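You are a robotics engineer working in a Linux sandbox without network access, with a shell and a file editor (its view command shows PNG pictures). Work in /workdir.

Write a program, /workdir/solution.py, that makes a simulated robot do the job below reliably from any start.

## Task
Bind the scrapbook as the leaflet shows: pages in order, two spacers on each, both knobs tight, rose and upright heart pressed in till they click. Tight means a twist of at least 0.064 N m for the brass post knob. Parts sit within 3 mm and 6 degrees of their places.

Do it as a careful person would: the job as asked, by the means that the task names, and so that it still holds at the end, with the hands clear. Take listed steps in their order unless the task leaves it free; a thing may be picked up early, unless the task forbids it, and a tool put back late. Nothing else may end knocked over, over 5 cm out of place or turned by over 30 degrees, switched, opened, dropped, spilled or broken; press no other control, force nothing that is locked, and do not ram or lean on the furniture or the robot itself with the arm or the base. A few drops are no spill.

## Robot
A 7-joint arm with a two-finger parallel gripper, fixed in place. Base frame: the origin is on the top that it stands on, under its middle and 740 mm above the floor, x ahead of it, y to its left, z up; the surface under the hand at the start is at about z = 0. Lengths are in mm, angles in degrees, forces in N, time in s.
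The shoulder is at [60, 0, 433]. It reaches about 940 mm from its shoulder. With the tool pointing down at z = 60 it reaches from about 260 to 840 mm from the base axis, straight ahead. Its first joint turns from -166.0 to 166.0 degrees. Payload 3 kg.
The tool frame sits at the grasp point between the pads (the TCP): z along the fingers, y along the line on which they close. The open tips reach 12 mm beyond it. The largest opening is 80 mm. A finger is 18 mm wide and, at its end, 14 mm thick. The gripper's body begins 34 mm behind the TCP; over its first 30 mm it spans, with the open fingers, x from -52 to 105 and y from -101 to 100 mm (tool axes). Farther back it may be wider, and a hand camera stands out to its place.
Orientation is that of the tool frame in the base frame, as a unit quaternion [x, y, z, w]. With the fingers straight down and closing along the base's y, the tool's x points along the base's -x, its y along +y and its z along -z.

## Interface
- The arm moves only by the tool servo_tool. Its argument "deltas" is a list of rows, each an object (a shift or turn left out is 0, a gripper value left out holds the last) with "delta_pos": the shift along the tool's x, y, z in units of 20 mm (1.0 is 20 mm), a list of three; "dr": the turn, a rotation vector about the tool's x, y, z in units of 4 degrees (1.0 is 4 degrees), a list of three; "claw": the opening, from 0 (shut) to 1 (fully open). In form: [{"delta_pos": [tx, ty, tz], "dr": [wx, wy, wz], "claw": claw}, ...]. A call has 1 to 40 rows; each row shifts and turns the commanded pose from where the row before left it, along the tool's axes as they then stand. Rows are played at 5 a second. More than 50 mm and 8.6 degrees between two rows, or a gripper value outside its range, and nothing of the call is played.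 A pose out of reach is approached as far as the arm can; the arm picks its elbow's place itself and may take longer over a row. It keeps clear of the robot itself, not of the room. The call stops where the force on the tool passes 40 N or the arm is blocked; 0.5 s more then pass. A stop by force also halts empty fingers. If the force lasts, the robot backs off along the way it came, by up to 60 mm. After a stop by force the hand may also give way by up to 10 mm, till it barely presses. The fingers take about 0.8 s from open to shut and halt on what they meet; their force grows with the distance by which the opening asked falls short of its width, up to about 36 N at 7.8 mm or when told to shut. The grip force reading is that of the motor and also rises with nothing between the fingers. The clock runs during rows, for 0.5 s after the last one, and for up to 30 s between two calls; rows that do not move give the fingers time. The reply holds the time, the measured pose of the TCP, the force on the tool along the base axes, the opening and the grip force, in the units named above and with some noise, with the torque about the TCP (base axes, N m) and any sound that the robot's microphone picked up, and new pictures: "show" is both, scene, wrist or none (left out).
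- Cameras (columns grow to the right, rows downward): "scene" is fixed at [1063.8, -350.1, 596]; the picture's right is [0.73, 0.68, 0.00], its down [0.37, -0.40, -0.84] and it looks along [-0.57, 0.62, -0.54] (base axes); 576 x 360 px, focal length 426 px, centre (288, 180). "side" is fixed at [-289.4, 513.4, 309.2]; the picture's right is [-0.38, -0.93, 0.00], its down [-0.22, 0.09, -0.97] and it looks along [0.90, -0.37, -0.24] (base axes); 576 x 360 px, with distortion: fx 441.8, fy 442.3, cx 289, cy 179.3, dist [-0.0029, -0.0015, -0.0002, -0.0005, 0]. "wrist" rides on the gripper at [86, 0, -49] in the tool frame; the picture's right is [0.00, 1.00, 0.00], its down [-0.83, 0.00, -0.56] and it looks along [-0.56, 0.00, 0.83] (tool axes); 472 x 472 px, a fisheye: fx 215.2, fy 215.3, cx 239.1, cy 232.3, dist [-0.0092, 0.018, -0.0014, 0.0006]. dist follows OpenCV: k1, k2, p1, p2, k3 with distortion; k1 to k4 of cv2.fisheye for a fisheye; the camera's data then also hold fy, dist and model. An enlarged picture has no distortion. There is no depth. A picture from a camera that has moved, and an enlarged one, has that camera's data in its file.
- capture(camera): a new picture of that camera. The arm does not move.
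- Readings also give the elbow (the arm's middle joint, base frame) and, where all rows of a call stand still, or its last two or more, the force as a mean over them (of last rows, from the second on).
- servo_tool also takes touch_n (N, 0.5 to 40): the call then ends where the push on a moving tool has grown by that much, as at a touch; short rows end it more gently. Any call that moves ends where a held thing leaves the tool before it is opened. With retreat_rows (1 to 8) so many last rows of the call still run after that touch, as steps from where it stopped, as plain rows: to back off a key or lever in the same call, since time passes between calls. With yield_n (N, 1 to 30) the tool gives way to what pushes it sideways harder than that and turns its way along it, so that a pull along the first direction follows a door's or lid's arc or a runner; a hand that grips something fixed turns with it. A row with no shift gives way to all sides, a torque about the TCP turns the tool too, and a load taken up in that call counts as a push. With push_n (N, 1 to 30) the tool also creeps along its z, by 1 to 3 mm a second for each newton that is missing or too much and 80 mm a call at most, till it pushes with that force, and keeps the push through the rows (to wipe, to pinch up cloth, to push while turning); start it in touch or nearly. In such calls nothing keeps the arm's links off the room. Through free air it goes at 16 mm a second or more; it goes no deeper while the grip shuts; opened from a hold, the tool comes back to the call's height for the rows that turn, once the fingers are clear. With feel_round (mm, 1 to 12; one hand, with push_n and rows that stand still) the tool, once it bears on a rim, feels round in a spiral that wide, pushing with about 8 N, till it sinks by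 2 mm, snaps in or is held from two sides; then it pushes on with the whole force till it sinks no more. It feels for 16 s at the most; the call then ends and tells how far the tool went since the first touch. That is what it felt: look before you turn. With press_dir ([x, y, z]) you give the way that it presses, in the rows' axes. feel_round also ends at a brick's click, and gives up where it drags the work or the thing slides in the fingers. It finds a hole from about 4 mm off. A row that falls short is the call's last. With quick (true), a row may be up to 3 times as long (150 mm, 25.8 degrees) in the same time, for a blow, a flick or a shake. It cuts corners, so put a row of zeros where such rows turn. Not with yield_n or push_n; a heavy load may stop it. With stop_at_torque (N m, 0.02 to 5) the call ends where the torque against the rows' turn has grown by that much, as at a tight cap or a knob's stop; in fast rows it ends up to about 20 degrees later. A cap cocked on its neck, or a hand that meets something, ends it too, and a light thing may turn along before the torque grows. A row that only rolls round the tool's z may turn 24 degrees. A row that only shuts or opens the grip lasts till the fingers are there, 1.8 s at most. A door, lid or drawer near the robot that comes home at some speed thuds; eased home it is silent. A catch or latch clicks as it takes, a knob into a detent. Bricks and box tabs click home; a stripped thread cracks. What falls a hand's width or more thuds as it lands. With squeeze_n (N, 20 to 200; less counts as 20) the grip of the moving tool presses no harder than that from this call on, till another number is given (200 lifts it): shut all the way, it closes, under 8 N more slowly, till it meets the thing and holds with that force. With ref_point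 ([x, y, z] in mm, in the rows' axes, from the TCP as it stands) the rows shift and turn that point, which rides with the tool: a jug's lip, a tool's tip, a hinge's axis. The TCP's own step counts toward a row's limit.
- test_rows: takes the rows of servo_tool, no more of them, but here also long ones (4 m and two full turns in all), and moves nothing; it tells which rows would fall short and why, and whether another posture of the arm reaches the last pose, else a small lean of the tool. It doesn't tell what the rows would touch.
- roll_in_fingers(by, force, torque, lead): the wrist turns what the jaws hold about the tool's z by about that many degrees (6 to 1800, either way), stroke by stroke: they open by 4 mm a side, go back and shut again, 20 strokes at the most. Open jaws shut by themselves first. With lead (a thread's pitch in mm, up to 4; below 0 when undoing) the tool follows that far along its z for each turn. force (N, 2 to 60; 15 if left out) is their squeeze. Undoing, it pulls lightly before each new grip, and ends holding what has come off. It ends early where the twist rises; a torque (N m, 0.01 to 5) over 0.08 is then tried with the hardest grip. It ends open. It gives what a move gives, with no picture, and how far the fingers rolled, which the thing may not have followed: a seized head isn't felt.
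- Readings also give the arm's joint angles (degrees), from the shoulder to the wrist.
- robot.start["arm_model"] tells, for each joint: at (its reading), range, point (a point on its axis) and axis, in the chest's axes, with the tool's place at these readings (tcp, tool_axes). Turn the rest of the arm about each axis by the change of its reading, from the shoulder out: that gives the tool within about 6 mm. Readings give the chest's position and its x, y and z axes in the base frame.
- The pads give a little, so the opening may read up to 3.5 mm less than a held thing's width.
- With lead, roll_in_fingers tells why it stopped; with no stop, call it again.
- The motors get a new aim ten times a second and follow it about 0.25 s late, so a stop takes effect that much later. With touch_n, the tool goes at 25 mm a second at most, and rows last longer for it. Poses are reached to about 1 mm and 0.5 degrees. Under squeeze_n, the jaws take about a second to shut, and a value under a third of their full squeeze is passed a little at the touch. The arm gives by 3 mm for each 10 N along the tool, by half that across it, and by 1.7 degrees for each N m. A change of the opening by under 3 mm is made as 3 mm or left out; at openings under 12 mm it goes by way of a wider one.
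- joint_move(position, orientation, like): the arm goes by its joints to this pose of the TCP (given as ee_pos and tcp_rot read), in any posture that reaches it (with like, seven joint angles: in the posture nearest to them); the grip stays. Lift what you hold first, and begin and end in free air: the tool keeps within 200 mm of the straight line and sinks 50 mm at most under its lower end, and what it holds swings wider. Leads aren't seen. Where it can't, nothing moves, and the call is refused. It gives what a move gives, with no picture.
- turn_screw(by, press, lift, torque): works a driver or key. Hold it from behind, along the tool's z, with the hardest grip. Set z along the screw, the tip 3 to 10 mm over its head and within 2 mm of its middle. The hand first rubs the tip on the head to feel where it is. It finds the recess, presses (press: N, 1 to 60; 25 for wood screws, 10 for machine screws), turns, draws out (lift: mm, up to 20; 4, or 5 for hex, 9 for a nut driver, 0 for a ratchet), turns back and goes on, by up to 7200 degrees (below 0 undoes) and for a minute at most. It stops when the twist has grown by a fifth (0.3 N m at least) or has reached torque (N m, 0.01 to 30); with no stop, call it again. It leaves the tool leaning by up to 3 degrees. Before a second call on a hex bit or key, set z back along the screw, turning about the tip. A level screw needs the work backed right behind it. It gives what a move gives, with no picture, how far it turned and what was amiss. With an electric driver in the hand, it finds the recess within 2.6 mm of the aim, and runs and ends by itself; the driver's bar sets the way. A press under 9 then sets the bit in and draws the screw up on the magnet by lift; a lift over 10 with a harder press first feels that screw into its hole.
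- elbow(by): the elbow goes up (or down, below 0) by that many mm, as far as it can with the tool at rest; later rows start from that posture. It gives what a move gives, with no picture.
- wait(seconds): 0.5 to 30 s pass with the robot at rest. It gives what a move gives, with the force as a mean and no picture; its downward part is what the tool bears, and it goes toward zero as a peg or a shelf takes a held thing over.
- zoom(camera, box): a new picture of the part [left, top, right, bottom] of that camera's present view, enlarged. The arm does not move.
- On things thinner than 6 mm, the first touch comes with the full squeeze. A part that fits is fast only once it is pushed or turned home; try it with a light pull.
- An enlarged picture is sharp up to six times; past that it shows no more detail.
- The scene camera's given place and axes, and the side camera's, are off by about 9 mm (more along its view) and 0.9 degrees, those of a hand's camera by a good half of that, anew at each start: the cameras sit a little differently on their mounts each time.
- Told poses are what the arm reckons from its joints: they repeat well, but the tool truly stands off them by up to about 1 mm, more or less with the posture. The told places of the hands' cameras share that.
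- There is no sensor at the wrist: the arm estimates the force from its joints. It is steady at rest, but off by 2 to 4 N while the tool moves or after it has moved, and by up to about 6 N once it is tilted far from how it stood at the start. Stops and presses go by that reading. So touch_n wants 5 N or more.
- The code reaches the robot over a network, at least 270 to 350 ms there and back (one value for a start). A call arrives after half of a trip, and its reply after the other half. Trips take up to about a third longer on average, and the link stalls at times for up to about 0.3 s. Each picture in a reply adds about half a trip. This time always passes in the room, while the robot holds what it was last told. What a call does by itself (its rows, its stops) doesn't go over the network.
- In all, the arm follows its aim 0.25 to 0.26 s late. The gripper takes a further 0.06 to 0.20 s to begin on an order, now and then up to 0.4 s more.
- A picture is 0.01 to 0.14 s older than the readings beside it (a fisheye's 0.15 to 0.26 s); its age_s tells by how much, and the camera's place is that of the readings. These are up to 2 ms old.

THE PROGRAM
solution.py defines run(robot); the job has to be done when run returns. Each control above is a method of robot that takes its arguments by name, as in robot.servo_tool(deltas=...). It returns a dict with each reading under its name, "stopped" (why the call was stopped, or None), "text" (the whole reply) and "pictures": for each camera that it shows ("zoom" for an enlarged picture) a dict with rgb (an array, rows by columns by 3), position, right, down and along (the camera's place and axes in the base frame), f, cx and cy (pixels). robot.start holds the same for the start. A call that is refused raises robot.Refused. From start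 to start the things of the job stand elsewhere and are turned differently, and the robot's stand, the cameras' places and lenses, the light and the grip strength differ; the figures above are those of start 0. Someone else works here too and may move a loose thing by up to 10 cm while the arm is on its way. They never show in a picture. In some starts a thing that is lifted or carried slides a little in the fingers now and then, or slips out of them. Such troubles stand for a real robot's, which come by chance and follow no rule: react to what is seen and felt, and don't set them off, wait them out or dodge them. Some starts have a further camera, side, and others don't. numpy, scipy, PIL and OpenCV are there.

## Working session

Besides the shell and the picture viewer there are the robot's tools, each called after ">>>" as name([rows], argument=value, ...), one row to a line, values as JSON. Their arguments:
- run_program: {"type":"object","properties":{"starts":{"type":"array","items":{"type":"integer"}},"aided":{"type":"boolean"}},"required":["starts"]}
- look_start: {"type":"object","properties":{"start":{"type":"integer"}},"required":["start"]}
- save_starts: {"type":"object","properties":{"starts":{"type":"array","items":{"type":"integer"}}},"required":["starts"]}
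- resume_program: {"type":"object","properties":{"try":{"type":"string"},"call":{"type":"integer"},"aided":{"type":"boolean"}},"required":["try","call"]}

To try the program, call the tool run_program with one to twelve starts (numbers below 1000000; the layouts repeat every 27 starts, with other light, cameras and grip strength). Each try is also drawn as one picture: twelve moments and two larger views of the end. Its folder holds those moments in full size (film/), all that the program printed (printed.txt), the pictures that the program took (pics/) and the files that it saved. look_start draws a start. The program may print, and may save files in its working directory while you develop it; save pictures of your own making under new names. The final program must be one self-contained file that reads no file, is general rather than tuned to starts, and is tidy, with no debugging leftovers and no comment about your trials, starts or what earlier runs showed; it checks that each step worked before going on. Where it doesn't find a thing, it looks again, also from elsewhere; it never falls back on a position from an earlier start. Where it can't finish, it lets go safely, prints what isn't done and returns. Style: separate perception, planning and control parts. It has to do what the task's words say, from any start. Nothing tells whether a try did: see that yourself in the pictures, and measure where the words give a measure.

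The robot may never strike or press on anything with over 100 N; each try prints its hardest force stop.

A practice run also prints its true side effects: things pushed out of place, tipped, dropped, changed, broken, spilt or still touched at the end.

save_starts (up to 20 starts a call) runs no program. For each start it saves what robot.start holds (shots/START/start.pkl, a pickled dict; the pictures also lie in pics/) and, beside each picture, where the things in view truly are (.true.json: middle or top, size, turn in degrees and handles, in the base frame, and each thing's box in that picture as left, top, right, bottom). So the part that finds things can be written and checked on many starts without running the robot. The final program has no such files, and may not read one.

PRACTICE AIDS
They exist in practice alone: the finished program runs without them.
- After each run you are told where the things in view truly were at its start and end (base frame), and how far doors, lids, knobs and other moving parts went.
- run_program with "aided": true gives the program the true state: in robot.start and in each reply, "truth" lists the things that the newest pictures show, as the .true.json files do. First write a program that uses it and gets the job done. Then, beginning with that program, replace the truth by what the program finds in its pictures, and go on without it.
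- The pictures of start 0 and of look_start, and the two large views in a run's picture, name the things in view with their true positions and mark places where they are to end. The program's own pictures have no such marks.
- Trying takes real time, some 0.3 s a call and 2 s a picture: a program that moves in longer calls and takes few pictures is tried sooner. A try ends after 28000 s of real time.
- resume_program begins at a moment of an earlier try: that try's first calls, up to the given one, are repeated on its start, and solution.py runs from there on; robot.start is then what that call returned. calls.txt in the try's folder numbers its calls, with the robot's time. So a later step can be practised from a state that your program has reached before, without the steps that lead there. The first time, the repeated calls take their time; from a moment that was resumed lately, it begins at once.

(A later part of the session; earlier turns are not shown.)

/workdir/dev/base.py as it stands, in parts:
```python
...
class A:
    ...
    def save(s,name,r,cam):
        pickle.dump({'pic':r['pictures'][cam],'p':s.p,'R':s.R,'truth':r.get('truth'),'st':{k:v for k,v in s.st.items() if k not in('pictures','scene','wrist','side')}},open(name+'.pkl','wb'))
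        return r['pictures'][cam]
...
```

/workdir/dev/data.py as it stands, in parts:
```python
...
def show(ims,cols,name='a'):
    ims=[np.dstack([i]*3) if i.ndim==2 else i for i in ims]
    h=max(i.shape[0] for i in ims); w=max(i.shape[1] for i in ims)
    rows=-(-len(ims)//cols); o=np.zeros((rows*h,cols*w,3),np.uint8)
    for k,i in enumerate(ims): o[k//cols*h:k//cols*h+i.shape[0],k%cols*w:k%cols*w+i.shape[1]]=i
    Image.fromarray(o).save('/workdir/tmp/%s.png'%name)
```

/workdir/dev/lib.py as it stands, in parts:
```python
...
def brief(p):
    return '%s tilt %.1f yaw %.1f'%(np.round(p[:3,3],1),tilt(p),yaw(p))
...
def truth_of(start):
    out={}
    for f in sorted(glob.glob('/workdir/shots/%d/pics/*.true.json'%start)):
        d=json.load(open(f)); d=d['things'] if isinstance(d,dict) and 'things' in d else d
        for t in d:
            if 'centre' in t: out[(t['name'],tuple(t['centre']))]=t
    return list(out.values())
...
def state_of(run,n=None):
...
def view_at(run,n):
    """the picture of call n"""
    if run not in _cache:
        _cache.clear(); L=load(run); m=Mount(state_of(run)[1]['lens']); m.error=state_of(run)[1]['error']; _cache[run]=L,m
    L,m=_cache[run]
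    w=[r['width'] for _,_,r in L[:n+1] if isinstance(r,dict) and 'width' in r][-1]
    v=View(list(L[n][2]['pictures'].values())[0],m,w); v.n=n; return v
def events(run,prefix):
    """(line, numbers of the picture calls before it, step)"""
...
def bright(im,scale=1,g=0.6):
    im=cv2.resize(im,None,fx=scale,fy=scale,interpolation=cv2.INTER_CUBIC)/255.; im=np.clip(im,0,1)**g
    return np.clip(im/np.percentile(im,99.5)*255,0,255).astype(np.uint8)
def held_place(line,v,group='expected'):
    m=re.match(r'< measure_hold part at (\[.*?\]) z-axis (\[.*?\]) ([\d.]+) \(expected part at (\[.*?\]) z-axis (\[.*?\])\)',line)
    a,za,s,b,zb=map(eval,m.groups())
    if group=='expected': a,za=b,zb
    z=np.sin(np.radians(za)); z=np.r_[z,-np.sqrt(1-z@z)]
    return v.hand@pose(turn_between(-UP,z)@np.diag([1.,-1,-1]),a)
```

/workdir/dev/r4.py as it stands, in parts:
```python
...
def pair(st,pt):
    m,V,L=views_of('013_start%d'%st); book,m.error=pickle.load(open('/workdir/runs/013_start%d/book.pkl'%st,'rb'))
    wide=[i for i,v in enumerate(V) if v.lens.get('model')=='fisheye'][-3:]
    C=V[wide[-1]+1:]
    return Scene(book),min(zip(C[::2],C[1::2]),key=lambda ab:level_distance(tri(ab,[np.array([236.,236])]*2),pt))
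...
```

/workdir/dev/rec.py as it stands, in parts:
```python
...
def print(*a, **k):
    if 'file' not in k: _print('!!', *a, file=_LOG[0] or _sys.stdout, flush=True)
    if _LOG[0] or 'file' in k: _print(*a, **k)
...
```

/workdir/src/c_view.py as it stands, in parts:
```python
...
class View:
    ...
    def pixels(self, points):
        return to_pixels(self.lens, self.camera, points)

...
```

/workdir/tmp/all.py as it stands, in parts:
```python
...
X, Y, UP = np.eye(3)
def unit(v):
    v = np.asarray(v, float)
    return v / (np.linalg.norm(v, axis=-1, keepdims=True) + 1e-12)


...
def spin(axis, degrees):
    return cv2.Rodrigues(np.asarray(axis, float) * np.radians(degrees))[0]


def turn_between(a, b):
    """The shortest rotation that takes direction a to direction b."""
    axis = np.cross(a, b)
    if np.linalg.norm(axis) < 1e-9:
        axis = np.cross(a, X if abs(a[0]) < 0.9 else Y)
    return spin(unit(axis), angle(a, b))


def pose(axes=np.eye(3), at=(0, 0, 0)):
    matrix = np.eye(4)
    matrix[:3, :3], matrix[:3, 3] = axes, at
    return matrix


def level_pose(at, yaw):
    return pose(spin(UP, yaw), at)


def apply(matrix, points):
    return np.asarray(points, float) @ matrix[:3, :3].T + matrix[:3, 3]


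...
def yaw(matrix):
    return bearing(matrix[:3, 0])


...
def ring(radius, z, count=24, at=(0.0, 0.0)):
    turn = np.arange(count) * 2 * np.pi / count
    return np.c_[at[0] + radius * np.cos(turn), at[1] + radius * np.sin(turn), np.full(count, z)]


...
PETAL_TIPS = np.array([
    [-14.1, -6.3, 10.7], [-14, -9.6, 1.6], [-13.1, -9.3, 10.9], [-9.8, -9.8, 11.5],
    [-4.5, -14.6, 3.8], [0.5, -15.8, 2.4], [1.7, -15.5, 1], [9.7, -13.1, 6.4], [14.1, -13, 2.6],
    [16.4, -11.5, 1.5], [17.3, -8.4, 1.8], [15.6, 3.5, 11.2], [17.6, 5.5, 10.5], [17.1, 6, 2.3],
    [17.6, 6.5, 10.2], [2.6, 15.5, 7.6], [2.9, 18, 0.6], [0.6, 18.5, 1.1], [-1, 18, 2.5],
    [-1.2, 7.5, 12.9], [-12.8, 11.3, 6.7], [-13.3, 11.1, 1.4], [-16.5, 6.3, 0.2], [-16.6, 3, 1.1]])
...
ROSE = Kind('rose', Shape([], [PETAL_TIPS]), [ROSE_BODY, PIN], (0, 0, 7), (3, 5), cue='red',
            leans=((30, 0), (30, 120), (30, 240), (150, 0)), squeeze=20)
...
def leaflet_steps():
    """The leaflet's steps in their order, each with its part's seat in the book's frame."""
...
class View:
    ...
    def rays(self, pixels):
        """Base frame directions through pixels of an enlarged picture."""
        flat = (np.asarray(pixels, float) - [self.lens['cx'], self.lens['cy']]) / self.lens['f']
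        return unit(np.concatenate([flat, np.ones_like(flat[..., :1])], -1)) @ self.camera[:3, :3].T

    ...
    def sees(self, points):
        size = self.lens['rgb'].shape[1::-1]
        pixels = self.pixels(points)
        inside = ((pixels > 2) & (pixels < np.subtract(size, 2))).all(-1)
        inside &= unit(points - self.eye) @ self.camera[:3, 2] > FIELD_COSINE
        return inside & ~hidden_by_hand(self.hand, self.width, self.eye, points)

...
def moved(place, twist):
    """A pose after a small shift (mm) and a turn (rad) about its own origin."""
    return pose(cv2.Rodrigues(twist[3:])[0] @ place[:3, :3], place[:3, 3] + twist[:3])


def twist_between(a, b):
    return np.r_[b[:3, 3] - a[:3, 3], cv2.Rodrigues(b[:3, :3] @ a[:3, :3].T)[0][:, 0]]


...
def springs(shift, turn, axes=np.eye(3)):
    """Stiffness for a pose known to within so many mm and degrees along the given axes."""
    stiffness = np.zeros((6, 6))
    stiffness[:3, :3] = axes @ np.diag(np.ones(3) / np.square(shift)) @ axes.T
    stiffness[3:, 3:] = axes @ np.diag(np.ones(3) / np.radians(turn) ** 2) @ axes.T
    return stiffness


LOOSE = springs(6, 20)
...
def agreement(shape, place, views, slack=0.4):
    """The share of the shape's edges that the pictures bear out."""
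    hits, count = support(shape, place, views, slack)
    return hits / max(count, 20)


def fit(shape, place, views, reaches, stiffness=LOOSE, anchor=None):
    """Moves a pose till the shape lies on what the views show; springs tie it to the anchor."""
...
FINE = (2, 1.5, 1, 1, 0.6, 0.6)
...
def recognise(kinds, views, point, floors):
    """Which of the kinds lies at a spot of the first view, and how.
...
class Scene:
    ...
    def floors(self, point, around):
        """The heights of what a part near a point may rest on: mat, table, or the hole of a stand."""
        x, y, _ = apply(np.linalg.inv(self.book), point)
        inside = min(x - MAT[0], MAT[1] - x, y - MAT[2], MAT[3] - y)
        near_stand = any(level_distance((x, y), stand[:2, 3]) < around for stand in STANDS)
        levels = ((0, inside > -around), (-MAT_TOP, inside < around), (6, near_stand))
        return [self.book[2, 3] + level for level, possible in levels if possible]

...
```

```bash
cd /workdir && cat dev/data.py | head -40; cat src/c_view.py; cat > dev/s1.py <<'E'
from lib import *
run='015_start0'
S,d=state_of(run)
seat=S.seat(leaflet_steps()[-1]); print(brief(seat))
ims=[]
for P in ([279,282],[301,304]):
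    V=[view_at(run,n) for n in P]
    q=fit(ROSE.shape,seat@level_pose((0,0,0),-76),V,(3,3,*FINE),LOOSE)
    for v in V:
        im=bright(v.lens['rgb'],1)
        for u in v.pixels(apply(q,PETAL_TIPS)): cv2.circle(im,(int(u[0]),int(u[1])),2,(0,255,255),-1)
        for u in v.red_outline: cv2.circle(im,(int(u[0]),int(u[1])),0,(255,255,0),-1)
        u=v.pixels(seat[:3,3][None])[0]; cv2.circle(im,(int(u[0]),int(u[1])),3,(0,255,0),-1)
        ims.append(im)
show(ims,2)
E
python dev/s1.py
```

```text
import pickle, numpy as np, cv2
from PIL import Image
np.set_printoptions(precision=2, suppress=True, linewidth=170)
def load(run):
    out=[]
    with open('/workdir/runs/%s/replies.pkl'%run,'rb') as f:
        while True:
            try: out.append(pickle.load(f))
            except EOFError: return out
def pics(run):
    return [(i+0,n,k,r,list(r['pictures'].values())[0] if n!='start' else r['pictures']['wrist']) for i,(n,k,r) in enumerate(load(run)) if isinstance(r,dict) and r.get('pictures')]
def show(ims,cols,name='a'):
    ims=[np.dstack([i]*3) if i.ndim==2 else i for i in ims]
    h=max(i.shape[0] for i in ims); w=max(i.shape[1] for i in ims)
    rows=-(-len(ims)//cols); o=np.zeros((rows*h,cols*w,3),np.uint8)
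    for k,i in enumerate(ims): o[k//cols*h:k//cols*h+i.shape[0],k%cols*w:k%cols*w+i.shape[1]]=i
    Image.fromarray(o).save('/workdir/tmp/%s.png'%name)


# ======================================================================================
# Perception
# ======================================================================================

def camera_pose(picture):
    u, _, v = np.linalg.svd(np.array([picture['right'], picture['down'], picture['along']]).T)
    return pose(u @ v, picture['position'])


def hand_pose(reply):
    return pose(Rotation.from_quat(reply['tcp_rot']).as_matrix(), reply['ee_pos'])


def tones(rgb):
    """Light, yellow and red as logarithms, so that exposure and colour cast only shift them."""
    red, green, blue = np.moveaxis(np.log(np.asarray(rgb, np.float32) + 14), -1, 0)
    return np.stack([(red + green + blue) / 3, green - blue, red - green], -1)


class Mount:
    """How the wrist camera sits on the hand, with the measured error of the told place."""

    def __init__(self, lens):
        self.lens, self.error = lens, np.eye(4)

    def camera(self, hand):
        return hand @ CAMERA_ON_HAND @ self.error


def to_pixels(lens, camera, points):
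    """Where base frame points fall in a picture; points behind the camera fall far outside."""
    local = (np.asarray(points, float) - camera[:3, 3]) @ camera[:3, :3]
    radius = np.hypot(local[..., 0], local[..., 1]) + 1e-9
    if lens.get('model') == 'fisheye':
        off_axis = np.arctan2(radius, local[..., 2])
        spread = off_axis * np.polyval([*lens['dist'][::-1], 1], off_axis ** 2)
    else:
        spread = radius / np.maximum(local[..., 2], 1e-3)
    focal = [lens['f'], lens.get('fy', lens['f'])]
    return local[..., :2] * (spread / radius)[..., None] * focal + [lens['cx'], lens['cy']]


def hidden_by_hand(hand, width, eye, points):
    """Which points have a finger or the gripper's body between them and the eye."""
    inverse = np.linalg.inv(hand)
    eye = apply(inverse, eye)
    way = apply(inverse, points) - eye + 1e-9
    hidden = np.zeros(way.shape[:-1], bool)
    for low, high in finger_boxes(width + 5, width + 5) + BODY_BOXES[:1]:
        near, far = (low - 1.5 - eye) / way, (high + 1.5 - eye) / way
        enter, leave = np.minimum(near, far).max(-1), np.maximum(near, far).min(-1)
        hidden |= (enter < leave) & (enter < 1) & (leave > 0)
    return hidden


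class View:
    """One picture of the wrist camera, plain or enlarged."""

    def __init__(self, picture, mount, width):
        self.lens, self.mount, self.width = picture, mount, width
        self.hand = camera_pose(picture) @ np.linalg.inv(CAMERA_ON_HAND)
        self.blurred = {0: tones(picture['rgb'])}

    @property
    def camera(self):
        return self.mount.camera(self.hand)

    @property
    def eye(self):
        return self.camera[:3, 3]

    def pixels(self, points):
        return to_pixels(self.lens, self.camera, points)

    def pixel_size(self, point):
        return np.linalg.norm(point - self.eye) / self.lens['f']

    def rays(self, pixels):
        """Base frame directions through pixels of an enlarged picture."""
        flat = (np.asarray(pixels, float) - [self.lens['cx'], self.lens['cy']]) / self.lens['f']
        return unit(np.concatenate([flat, np.ones_like(flat[..., :1])], -1)) @ self.camera[:3, :3].T

    def red_outline(self):
        """Pixels on the outline of whatever is deep red."""
        red = cv2.GaussianBlur(self.blurred[0][..., 2], (0, 0), 1)
        deepest, usual = np.percentile(red, (98.5, 30))
        mask = np.uint8(red > max(0.6 * deepest + 0.4 * usual, usual + 0.35))
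        outlines = cv2.findContours(mask, cv2.RETR_EXTERNAL, cv2.CHAIN_APPROX_SIMPLE)[0]
        return np.vstack([np.zeros((0, 2))] + [one[:, 0] + 0.5 for one in outlines
                                               if cv2.contourArea(one) > 60])

    def sees(self, points):
        size = self.lens['rgb'].shape[1::-1]
        pixels = self.pixels(points)
        inside = ((pixels > 2) & (pixels < np.subtract(size, 2))).all(-1)
        inside &= unit(points - self.eye) @ self.camera[:3, 2] > FIELD_COSINE
        return inside & ~hidden_by_hand(self.hand, self.width, self.eye, points)

    def tones_at(self, points, blur=0):
        """The tones at a two-dimensional array of points."""
        if blur not in self.blurred:
            self.blurred[blur] = cv2.GaussianBlur(self.blurred[0], (0, 0), blur)
        pixels = (self.pixels(points) - 0.5).astype(np.float32)
        return cv2.remap(self.blurred[blur], pixels[..., 0], pixels[..., 1], cv2.INTER_LINEAR,
                         borderMode=cv2.BORDER_REPLICATE)


class Plan:
    """What the views show of a level plane, drawn from above; rows run along the frame's y."""

    def __init__(self, views, frame, x_range, y_range, step):
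        self.frame, self.corner, self.step = frame, np.array([x_range[0], y_range[0]]), step
        xs, ys = np.meshgrid(np.arange(*x_range, step), np.arange(*y_range, step))
        self.points = apply(frame, np.dstack([xs, ys, np.zeros_like(xs)]))
        self.tones = np.zeros(self.points.shape, np.float32)
        weights = np.zeros(xs.shape, np.float32)
        for view in views:
            steep = unit(view.eye - self.points)[..., 2]
            weight = (view.sees(self.points) * np.maximum(steep, 0.05) ** 30).astype(np.float32)
            self.tones += view.tones_at(self.points) * weight[..., None]
            weights += weight
        self.seen = weights > 0
        self.tones[self.seen] /= weights[self.seen][:, None]
        if self.seen.any():
            self.tones[~self.seen] = np.median(self.tones[self.seen], axis=0)

    def cells(self, points):
        return (apply(np.linalg.inv(self.frame), points)[..., :2] - self.corner) / self.step

    def point(self, column, row):
        return apply(self.frame, [*(self.corner + self.step * np.array([column, row])), 0])

    def around(self, point, radius):
        """Rows and columns of the cells on a circle."""
        cells = np.round(self.cells(point + ring(radius, 0))).astype(int)
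        return tuple(np.clip(cells[:, ::-1], 0, np.subtract(self.seen.shape, 1)).T)

    def shadow(self, solids, eye, grow):
        """The cells that convex solids hide from the eye."""
        hidden = np.zeros(self.seen.shape, np.uint8)
        for solid in solids:
            drop = np.maximum(eye[2] - solid[:, 2:], 5)
            cast = eye + (solid - eye) * (eye[2] - self.frame[2, 3]) / drop
            cv2.fillConvexPoly(hidden, cv2.convexHull(np.int32(np.round(self.cells(cast)))), 1)
        return cv2.dilate(hidden, disc(grow / self.step)) > 0


def disc(radius):
    size = 2 * int(round(radius)) + 1
    return cv2.getStructuringElement(cv2.MORPH_ELLIPSE, (size, size))
[481.3 183.4  76.9] tilt 0.0 yaw 0.1
```

View /workdir/tmp/a.png

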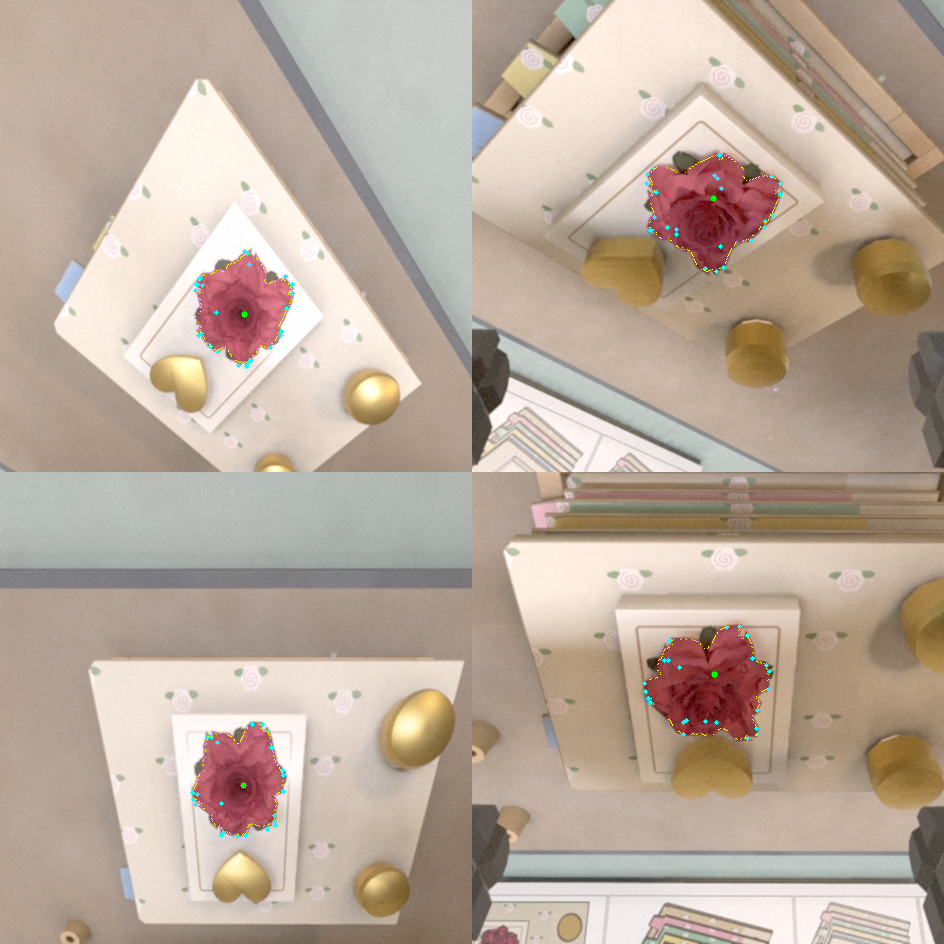

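```bash
cd /workdir && ls runs; cat > dev/s2.py <<'E'
from lib import *
def up_in(p): return np.round(np.degrees(np.arcsin(p[2,:2])),1)
for run in sorted(os.listdir('/workdir/runs')):
    if not run.startswith(('013','014','015')): continue
    for l,P,st in events(run,'< is_there True rose')[:1]:
        m=re.search(r'(\[.*?\]) t([\d.]+) y(-?[\d.]+)',l); at=eval(m.group(1)); y=float(m.group(3))
        V=[view_at(run,n) for n in P[-2:]]
        q=fit(ROSE.shape,level_pose(at,y),V,(3,3,*FINE),LOOSE)
        print(run,P[-2:],l[15:],'|',brief(q),up_in(q),[round(agreement(ROSE.shape,q,[v]),2) for v in V])
run='015_start0'
S,d=state_of(run)
seat=S.seat(leaflet_steps()[-1])
V=[view_at(run,n) for l,P,st in events(run,'< find_on_seat')[3:] if st=='rose' for n in P[-2:]]
q=fit(ROSE.shape,seat@level_pose((0,0,0),-76),V,(3,3,*FINE),LOOSE); print(brief(np.linalg.inv(seat)@q),up_in(q), agreement(ROSE.shape,q,V))
E
python dev/s2.py; ls dev
```

```text
002_start1
003_start4
004_start4
005_start4
006_start4
007_start4
008_start4
009_start4
010_start1
010_start10
010_start11
010_start13
010_start19
010_start7
011_start0
011_start13
011_start2
011_start3
011_start5
011_start6
011_start7
011_start9
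012_start0
012_start2
012_start5
013_start1
013_start2
013_start3
013_start9
014_start0
014_start12
014_start13
014_start6
015_start0
ba.py
base.py
build.sh
data.py
e1.py
e2.py
e3.py
e4.py
e5.py
e6.py
ed.py
geo.py
lib.py
m1.py
m2.py
m3.py
m4.py
m5.py
m6.py
m7.py
m8.py
p1.py
p2.py
p3.py
p4.py
p5.py
p6.py
r1.py
r10.py
r11.py
r12.py
r13.py
r14.py
r2.py
r3.py
r4.py
r5.py
r6.py
r7.py
r8.py
r9.py
rec.py
s1.py
s2.py
t1.py
t2.py
t3.py
v.sh
x1.py
x2.py
x3.pyTraceback (most recent call last):
  File "/workdir/dev/s2.py", line 7, in <module>
    V=[view_at(run,n) for n in P[-2:]]
       ~~~~~~~^^^^^^^
  File "/workdir/dev/lib.py", line 83, in view_at
    _cache.clear(); L=load(run); m=Mount(state_of(run)[1]['lens']); m.error=state_of(run)[1]['error']; _cache[run]=L,m
                                         ~~~~~~~~^^^^^
  File "/workdir/dev/lib.py", line 73, in state_of
    d=pickle.load(open(fs[-1],'rb')); S=Scene(d['book']); S.leaflet=d['leaflet']
                       ~~^^^^
IndexError: list index out of range
```

```bash
cd /workdir && grep -l "rose\|ROSE" dev/r*.py; cat dev/r12.py | head -40; grep -h "is_there True rose" runs/01[34]*/log.txt | head
```

```text
dev/r1.py
dev/r2.py
dev/r4.py
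from lib import *
ims=[]
for run in ('014_start13','014_start12','014_start6'):
    L=open('/workdir/runs/%s/log.txt'%run).read().split('\n')
    for l,P,step in events(run,'< measure_hold'):
        t=float(re.search(r'turn ([\d.]+)',l).group(1))
        if t>1.6 and 'page' in step and 'spacer' not in step:
            i=[k for k,x in enumerate(L) if x.strip()==l][0]; print(run,step,P[-1],t)
            if t>7:
                for x in [y for y in L[max(0,i-14):i] if 'choose' in y or ' go ' in y][-4:]: print('     ',re.sub(r'; mean force[^;]*| ; q\[[^;]*','',x)[:170])
                v=view_at(run,P[-1]); ims.append(bright(v.lens['rgb'],0.72,0.8))
show(ims,4)
< is_there True rose [480.4, 16.2, 30.6] t152.3 y-55.4 [0.47, 0.47] 
< is_there True rose [682.2, 177.4, 29.4] t148.8 y-27.9 [0.49, 0.56] 
```

```bash
cd /workdir && cat dev/r4.py; cat dev/r3.py; ls runs/013_start1 tmp | head -60
```

```text
from lib import *
def pair(st,pt):
    m,V,L=views_of('013_start%d'%st); book,m.error=pickle.load(open('/workdir/runs/013_start%d/book.pkl'%st,'rb'))
    wide=[i for i,v in enumerate(V) if v.lens.get('model')=='fisheye'][-3:]
    C=V[wide[-1]+1:]
    return Scene(book),min(zip(C[::2],C[1::2]),key=lambda ab:level_distance(tri(ab,[np.array([236.,236])]*2),pt))
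if __name__=='__main__':
  ims=[]
  for st,pt,kinds in ((9,(665.6,271.7,22.6),[HEART]),(3,(403.3,292.5,6.2),[SPACER]),(2,(478.6,20.4,28),[ROSE]),(9,(609.5,212.6,24),[ROSE])):
    S,ab=pair(st,pt); pt=np.array(pt)
    k,p=recognise(kinds,ab,pt,S.floors(pt,10)); print(k.name,brief(p),[agreement(k.shape,p,[v]) for v in ab])
    for v in ab:
        if k is ROSE:
            im=v.lens['rgb'].copy()
            for u,w in v.pixels(apply(p,PETAL_TIPS)): cv2.circle(im,(int(u),int(w)),2,(0,255,255),-1)
        else: im=draw(v,k.shape,p)
        ims.append(im[60:410,60:410])
  show(ims,4)
from lib import *
import lib,time
for st in sys.argv[1:]:
    m,V,L=views_of('013_start'+st); book,m.error=pickle.load(open('/workdir/runs/013_start%s/book.pkl'%st,'rb'))
    T=truth_of(int(st)); wide=[i for i,v in enumerate(V) if v.lens.get('model')=='fisheye'][-3:]
    S=Scene(book); S.take_stock([V[i] for i in wide]); print('==',st,[(t.kind.name,np.round(t.middle[:2]).astype(int).tolist(),t.strength and round(t.strength,1)) for t in S.loose if t.rough])
    C=V[wide[-1]+1:]
    for a,b in zip(C[::2],C[1::2]):
        p=tri([a,b],[np.array([236.,236])]*2); th=min(S.loose,key=lambda t:level_distance(t.middle,p))
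        if th.kind.sheet or not th.rough: continue
        before=list(S.loose); t0=time.time(); S.identify(th,[a,b]); 
        for t in S.loose:
            if t not in before:
                tr=min(T,key=lambda u:np.linalg.norm(u['centre']-t.middle)); P=apply(t.place,t.kind.points); c=(P.min(0)+P.max(0))/2
                print(' ',t.kind.name,'ROUGH %.1f'%t.strength if t.rough else [round(agreement(t.kind.shape,t.place,[v]),2) for v in (a,b)],c.round(1),'t%.0f'%tilt(t.place),'|',tr['name'][:12],(c-tr['centre']).round(1),tr['tilt'],'%.0fs'%(time.time()-t0))
runs/013_start1:
book.pkl
calls.txt
film
film.png
log.txt
pics
printed.txt
replies.pkl
solution.py

tmp:
F.npy
a.png
all.py
b.png
books.pkl
heart.png
knob.png
m_scene.png
m_side.png
m_wrist.png
mont.py
o1
o2
ps.txt
r1.py
rose.npy
show.py
spots.png
truth.txt
```

```bash
cd /workdir && cat > dev/s2.py <<'E'
from lib import *
from r4 import pair
def up_in(p): return np.round(np.degrees(np.arcsin(p[2,:2])),1)
sets=[]
for st in (1,2,3,9):
    t=[u for u in truth_of(st) if 'rose' in u['name']][0]; pt=np.array(t['centre'],float)
    S,ab=pair(st,pt)
    k,p=recognise([ROSE],ab,pt,S.floors(pt,10)); q=fit(ROSE.shape,p,ab,(2,*FINE),LOOSE)
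    print(st,t['centre'],t.get('tilt'),t.get('turn',t.get('yaw')),brief(q),up_in(q),[round(agreement(k.shape,q,[v]),2) for v in ab],'in book',apply(np.linalg.inv(S.book),q[:3,3]).round(1))
    sets.append((list(ab),q))
run='015_start0'
S,d=state_of(run)
l,P,st=events(run,'< is_there True rose')[0]
V=[view_at(run,n) for n in P[-2:]]
q=fit(ROSE.shape,level_pose([576.1, 262.8, 19.6],-22),V,(3,3,*FINE),LOOSE); print(brief(q),up_in(q),apply(np.linalg.inv(S.book),q[:3,3]).round(1)); sets.append((V,q))
seat=S.seat(leaflet_steps()[-1])
V=[view_at(run,n) for l,P,st in events(run,'< find_on_seat')[3:] if st=='rose' for n in P[-2:]]
q=fit(ROSE.shape,seat@level_pose((0,0,0),-76),V,(3,3,*FINE),LOOSE); print(brief(np.linalg.inv(seat)@q),up_in(q), agreement(ROSE.shape,q,V))
print(truth_of(0)[-3:])
E
python dev/s2.py
```

```text
1 [649.0, 225.0, 28.0] 0 0.0 [647.3 225.3  24.7] tilt 0.9 yaw 0.3 [ 0.8 -0.4] [0.92, 0.9] in book [175.9  80.   13.8]
2 [479.0, 18.0, 28.0] 0 -135.0 [478.6  20.6  25.2] tilt 3.0 yaw -136.9 [-0.4 -3. ] [0.61, 0.71] in book [175.6  79.3  14.2]
3 [677.0, 180.0, 22.0] 25 96.0 [678.9 178.   19.6] tilt 22.6 yaw 98.1 [ -5.9 -21.7] [0.78, 0.88] in book [157.3  83.8   8.4]
9 [609.0, 214.0, 22.0] 34 -62.0 [606.8 214.7  20.1] tilt 37.3 yaw -60.4 [-35.  -11.3] [0.8, 0.5] in book [184.4  69.3   9.2]
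[576.1 262.8  19.6] tilt 3.2 yaw -22.5 [ 2.9 -1.1] [154.4  67.5   8.5]
[0.8 0.5 0.8] tilt 4.4 yaw -76.8 [4.4 0.4] 0.6278366303244522
[{'name': 'brass post knob', 'centre': [582.0, 154.0, 19.0], 'size': [22.0, 22.0, 16.0], 'yaw': 63.0, 'tilt': 0, 'foot_top_z': [11.0, 27.0], 'box': [107, 298, 118, 308]}, {'name': 'brass post knob', 'centre': [598.0, 210.0, 19.0], 'size': [22.0, 22.0, 16.0], 'yaw': 0.0, 'tilt': 0, 'foot_top_z': [11.0, 27.0]}, {'name': 'red paper rose', 'centre': [578.0, 263.0, 23.0], 'size': [35.0, 36.0, 23.0], 'yaw': -24.0, 'tilt': 0, 'foot_top_z': [11.0, 34.0], 'box': [147, 302, 157, 313]}]
```

```bash
cd /workdir && cat > dev/s3.py <<'E'
from lib import *
from r4 import pair
from scipy.optimize import least_squares
def up_in(p): return np.round(np.degrees(np.arcsin(p[2,:2])),1)
sets=[]  # views, pose, anchor, sigmas(6)
for st in (1,2,3,9):
    t=[u for u in truth_of(st) if 'rose' in u['name']][0]; pt=np.array(t['centre'],float)
    S,ab=pair(st,pt)
    k,p=recognise([ROSE],ab,pt,S.floors(pt,10)); q=fit(ROSE.shape,p,ab,(2,*FINE),LOOSE)
    if st in (1,2): sets.append((list(ab),q,level_pose(apply(S.book,(176,80,13.7)),yaw(q)),[.4,.4,.4,.008,.008,1],1))
    else: sets.append((list(ab),q,q,[9,9,9,1,1,1],1))
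run='015_start0'
S,d=state_of(run)
l,P,st=events(run,'< is_there True rose')[0]
V=[view_at(run,n) for n in P[-2:]]
q=fit(ROSE.shape,level_pose([576.1, 262.8, 19.6],-22),V,(3,3,*FINE),LOOSE); sets.append((V,q,level_pose([576.1,262.8,19.2],yaw(q)),[9,9,.4,.008,.008,1],1))
for l,P,st in events(run,'< measure_hold'):
    if st=='rose':
        v=view_at(run,P[-1]); p=held_place(l,v,'got')
        q=max((fit(ROSE.shape,p@pose(spin(UP,a)),[v],(3,3,*FINE),springs(1,5),p@pose(spin(UP,a))) for a in range(0,360,15)),key=lambda q:agreement(ROSE.shape,q,[v]))
        sets.append(([v],q,q,[2,2,2,.1,.1,1],1))
seat=S.seat(leaflet_steps()[-1])
V=[view_at(run,n) for l,P,st in events(run,'< find_on_seat')[3:] if st=='rose' for n in P[-2:]]
V+=[view_at(run,n) for l,P,st in events(run,'< spot_by')[:4:2] for n in P[-2:]]
q=fit(ROSE.shape,seat@level_pose((0,0,0),-76),V,(3,3,*FINE),LOOSE); sets.append((V,q,seat@level_pose((0.3,0.3,0.6),yaw(q)),[.4,.4,.4,.02,.02,1],0.5))
ways=ring(1,0,48)
data=[]
for i,(V,q,a,s,w) in enumerate(sets):
    for v in V:
        tips=apply(q,PETAL_TIPS); mid=tips.mean(0); axes=turn_between(UP,unit(v.eye-mid)); D=np.linalg.norm(v.eye-mid)
        fl=lambda r:(r@axes)[:,:2]/-(r@axes)[:,2:]*D
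        ex=fl(tips-v.eye)@ways[:,:2].T; seen=fl(v.rays(v.red_outline))@ways[:,:2].T
        seen=seen[(seen-ex.max(0)).max(1)<5].max(0); ok=v.sees(tips[ex.argmax(0)])&(abs(seen-ex.max(0))<4)
        data.append((i,v.eye,axes,D,seen,ok*w))
extra=np.array([[-10,8,11],[8,11,11],[8,-10,11],[-4,-12,11],[-16,-2,6],[11,12,3]])
T0=np.vstack([PETAL_TIPS,extra]); n=len(T0)
def res(x,parts=False):
    T=x[:3*n].reshape(n,3); Q=[moved(s[1],x[3*n+6*i:3*n+6*i+6]*[1,1,1,.05,.05,.05]) for i,s in enumerate(sets)]
    R=[]
    for i,eye,axes,D,seen,ok in data:
        r=(apply(Q[i],T)-eye)@axes; e=(r[:,:2]/-r[:,2:]*D)@ways[:,:2].T
        R.append((np.log(np.exp((e-e.max(0))*8).sum(0))/8+e.max(0)-seen)*ok)
    if parts: return T,Q,R
    pri=[twist_between(q,s[2])/s[3]*0.5 for q,s in zip(Q,sets)]
    return np.r_[np.concatenate(R),np.concatenate(pri),(T-T0).ravel()*0.05]
x0=np.r_[T0.ravel(),np.zeros(6*len(sets))]
print([round(float(np.std(r)),2) for r in res(x0,True)[2]])
o=least_squares(res,x0,loss='soft_l1',f_scale=0.4,max_nfev=40)
T,Q,R=res(o.x,True); print([round(float(np.std(r)),2) for r in R])
for q,s in zip(Q,sets): print(brief(q),up_in(q),(q[:3,3]-s[2][:3,3]).round(1))
used=np.zeros(n)
for i,eye,axes,D,seen,ok in data:
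    r=(apply(Q[i],T)-eye)@axes; e=(r[:,:2]/-r[:,2:]*D)@ways[:,:2].T; np.add.at(used,e.argmax(0),ok>0)
T=T[used>3]; T=T[np.argsort(np.arctan2(T[:,1],T[:,0]))].round(1); print(used); print(T.tolist()); np.save('/workdir/tmp/rose2.npy',T)
ROSE.shape.bodies=[T]
for V,q,*_ in sets:
    p=fit(ROSE.shape,q,V[:2],(2,*FINE),LOOSE); print(up_in(p),(p[:3,3]-q[:3,3]).round(1),[round(agreement(ROSE.shape,p,[v]),2) for v in V[:6]])
E
time python dev/s3.py
```

```text
[0.14, 0.35, 0.3, 0.3, 0.28, 0.14, 0.25, 0.56, 0.31, 0.2, 0.44, 0.46, 0.45, 0.3, 0.19, 0.31, 0.11, 0.24, 0.12, 0.23, 0.13, 0.34, 0.15, 0.34, 0.14, 0.23, 0.15, 0.22, 0.12, 0.23, 0.12, 0.26, 0.11, 0.22, 0.14]
[0.23, 0.18, 0.22, 0.28, 0.17, 0.16, 0.2, 0.21, 0.1, 0.12, 0.08, 0.1, 0.08, 0.1, 0.11, 0.09, 0.05, 0.06, 0.07, 0.09, 0.06, 0.13, 0.09, 0.13, 0.06, 0.08, 0.09, 0.07, 0.09, 0.07, 0.11, 0.15, 0.09, 0.1, 0.11]
[647.3 225.4  24.3] tilt 0.3 yaw -1.4 [-0.1  0.3] [-0.1  0.  -0.3]
[478.6  20.6  25.2] tilt 0.3 yaw -136.1 [-0.2 -0.3] [-0.2  0.8  0.5]
[678.9 177.8  19.9] tilt 24.5 yaw 94.8 [-12.4 -20.8] [-0.1 -0.2  0.3]
[606.8 214.9  20.2] tilt 33.6 yaw -63.5 [-30.5 -12.6] [0.  0.2 0.1]
[576.1 262.9  19.2] tilt 0.1 yaw -24.3 [ 0. -0.] [-0.   0.1  0. ]
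[575.2 262.5  54. ] tilt 0.8 yaw -23.8 [0.7 0.3] [ 1.2  0.1 -0.1]
[484.3 180.3  96.2] tilt 3.9 yaw -76.3 [2.7 2.7] [ 0.8 -1.1  0. ]
[482.3 181.9  80.9] tilt 1.0 yaw -77.7 [0. 1.] [ 0.7 -1.  -0.2]
[482.  183.7  77.4] tilt 2.1 yaw -77.5 [ 2.1 -0.2] [ 0.4 -0.  -0.1]
[ 69.  47.  13. 178.  51.  66.  49.  21.  79. 216.  55.   1.  28.  76. 117.  33. 134. 102.  43.   3. 144.  41.  22.  59.   3.   4.   1.   1.   0.  24.]
[[-13.5, -6.1, 11.4], [-9.4, -6.1, 13.6], [-13.5, -9.0, 1.1], [-12.0, -9.4, 12.0], [-2.8, -14.8, 3.2], [0.7, -15.5, 3.6], [1.3, -15.3, 1.2], [9.5, -13.7, 5.3], [14.0, -12.5, 3.0], [16.3, -10.9, 2.0], [17.2, -8.1, 2.6], [17.1, 5.2, 10.5], [16.2, 5.9, 2.2], [16.9, 7.0, 10.2], [13.7, 9.2, 2.8], [11.1, 11.3, 8.7], [2.2, 16.3, 6.3], [2.2, 18.0, 0.9], [-0.1, 18.3, 0.9], [-3.0, 15.9, 5.7], [-11.7, 11.1, 7.8], [-13.3, 10.5, 3.8], [-15.5, 7.0, 1.5], [-16.4, 4.5, 1.0]]
[-0.8  1.3] [-0.6  0.1 -0.9] [0.46, 0.84]
[ 0.  -1.6] [-0.1  0.1 -0. ] [0.85, 0.72]
[-12.4 -18.9] [-0.  -0.5 -0.2] [0.81, 0.77]
[-29.7 -12.4] [0.  0.1 0.2] [0.85, 0.81]
[ 0.1 -0. ] [ 0.   0.1 -0.4] [0.96, 0.93]
[-0.5 -0.1] [ 0.3  0.  -0.5] [0.85]
[1.3 2.2] [ 0.1 -0.2 -0.5] [0.83]
[-1.   0.6] [ 0.2 -0.2 -0.6] [0.87]
[3.3 1.4] [ 0.  -0.5  0.2] [0.79, 0.86, 0.8, 0.86, 0.8, 0.87]
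real	0m14.997s
user	0m18.624s
sys	0m0.362s
```

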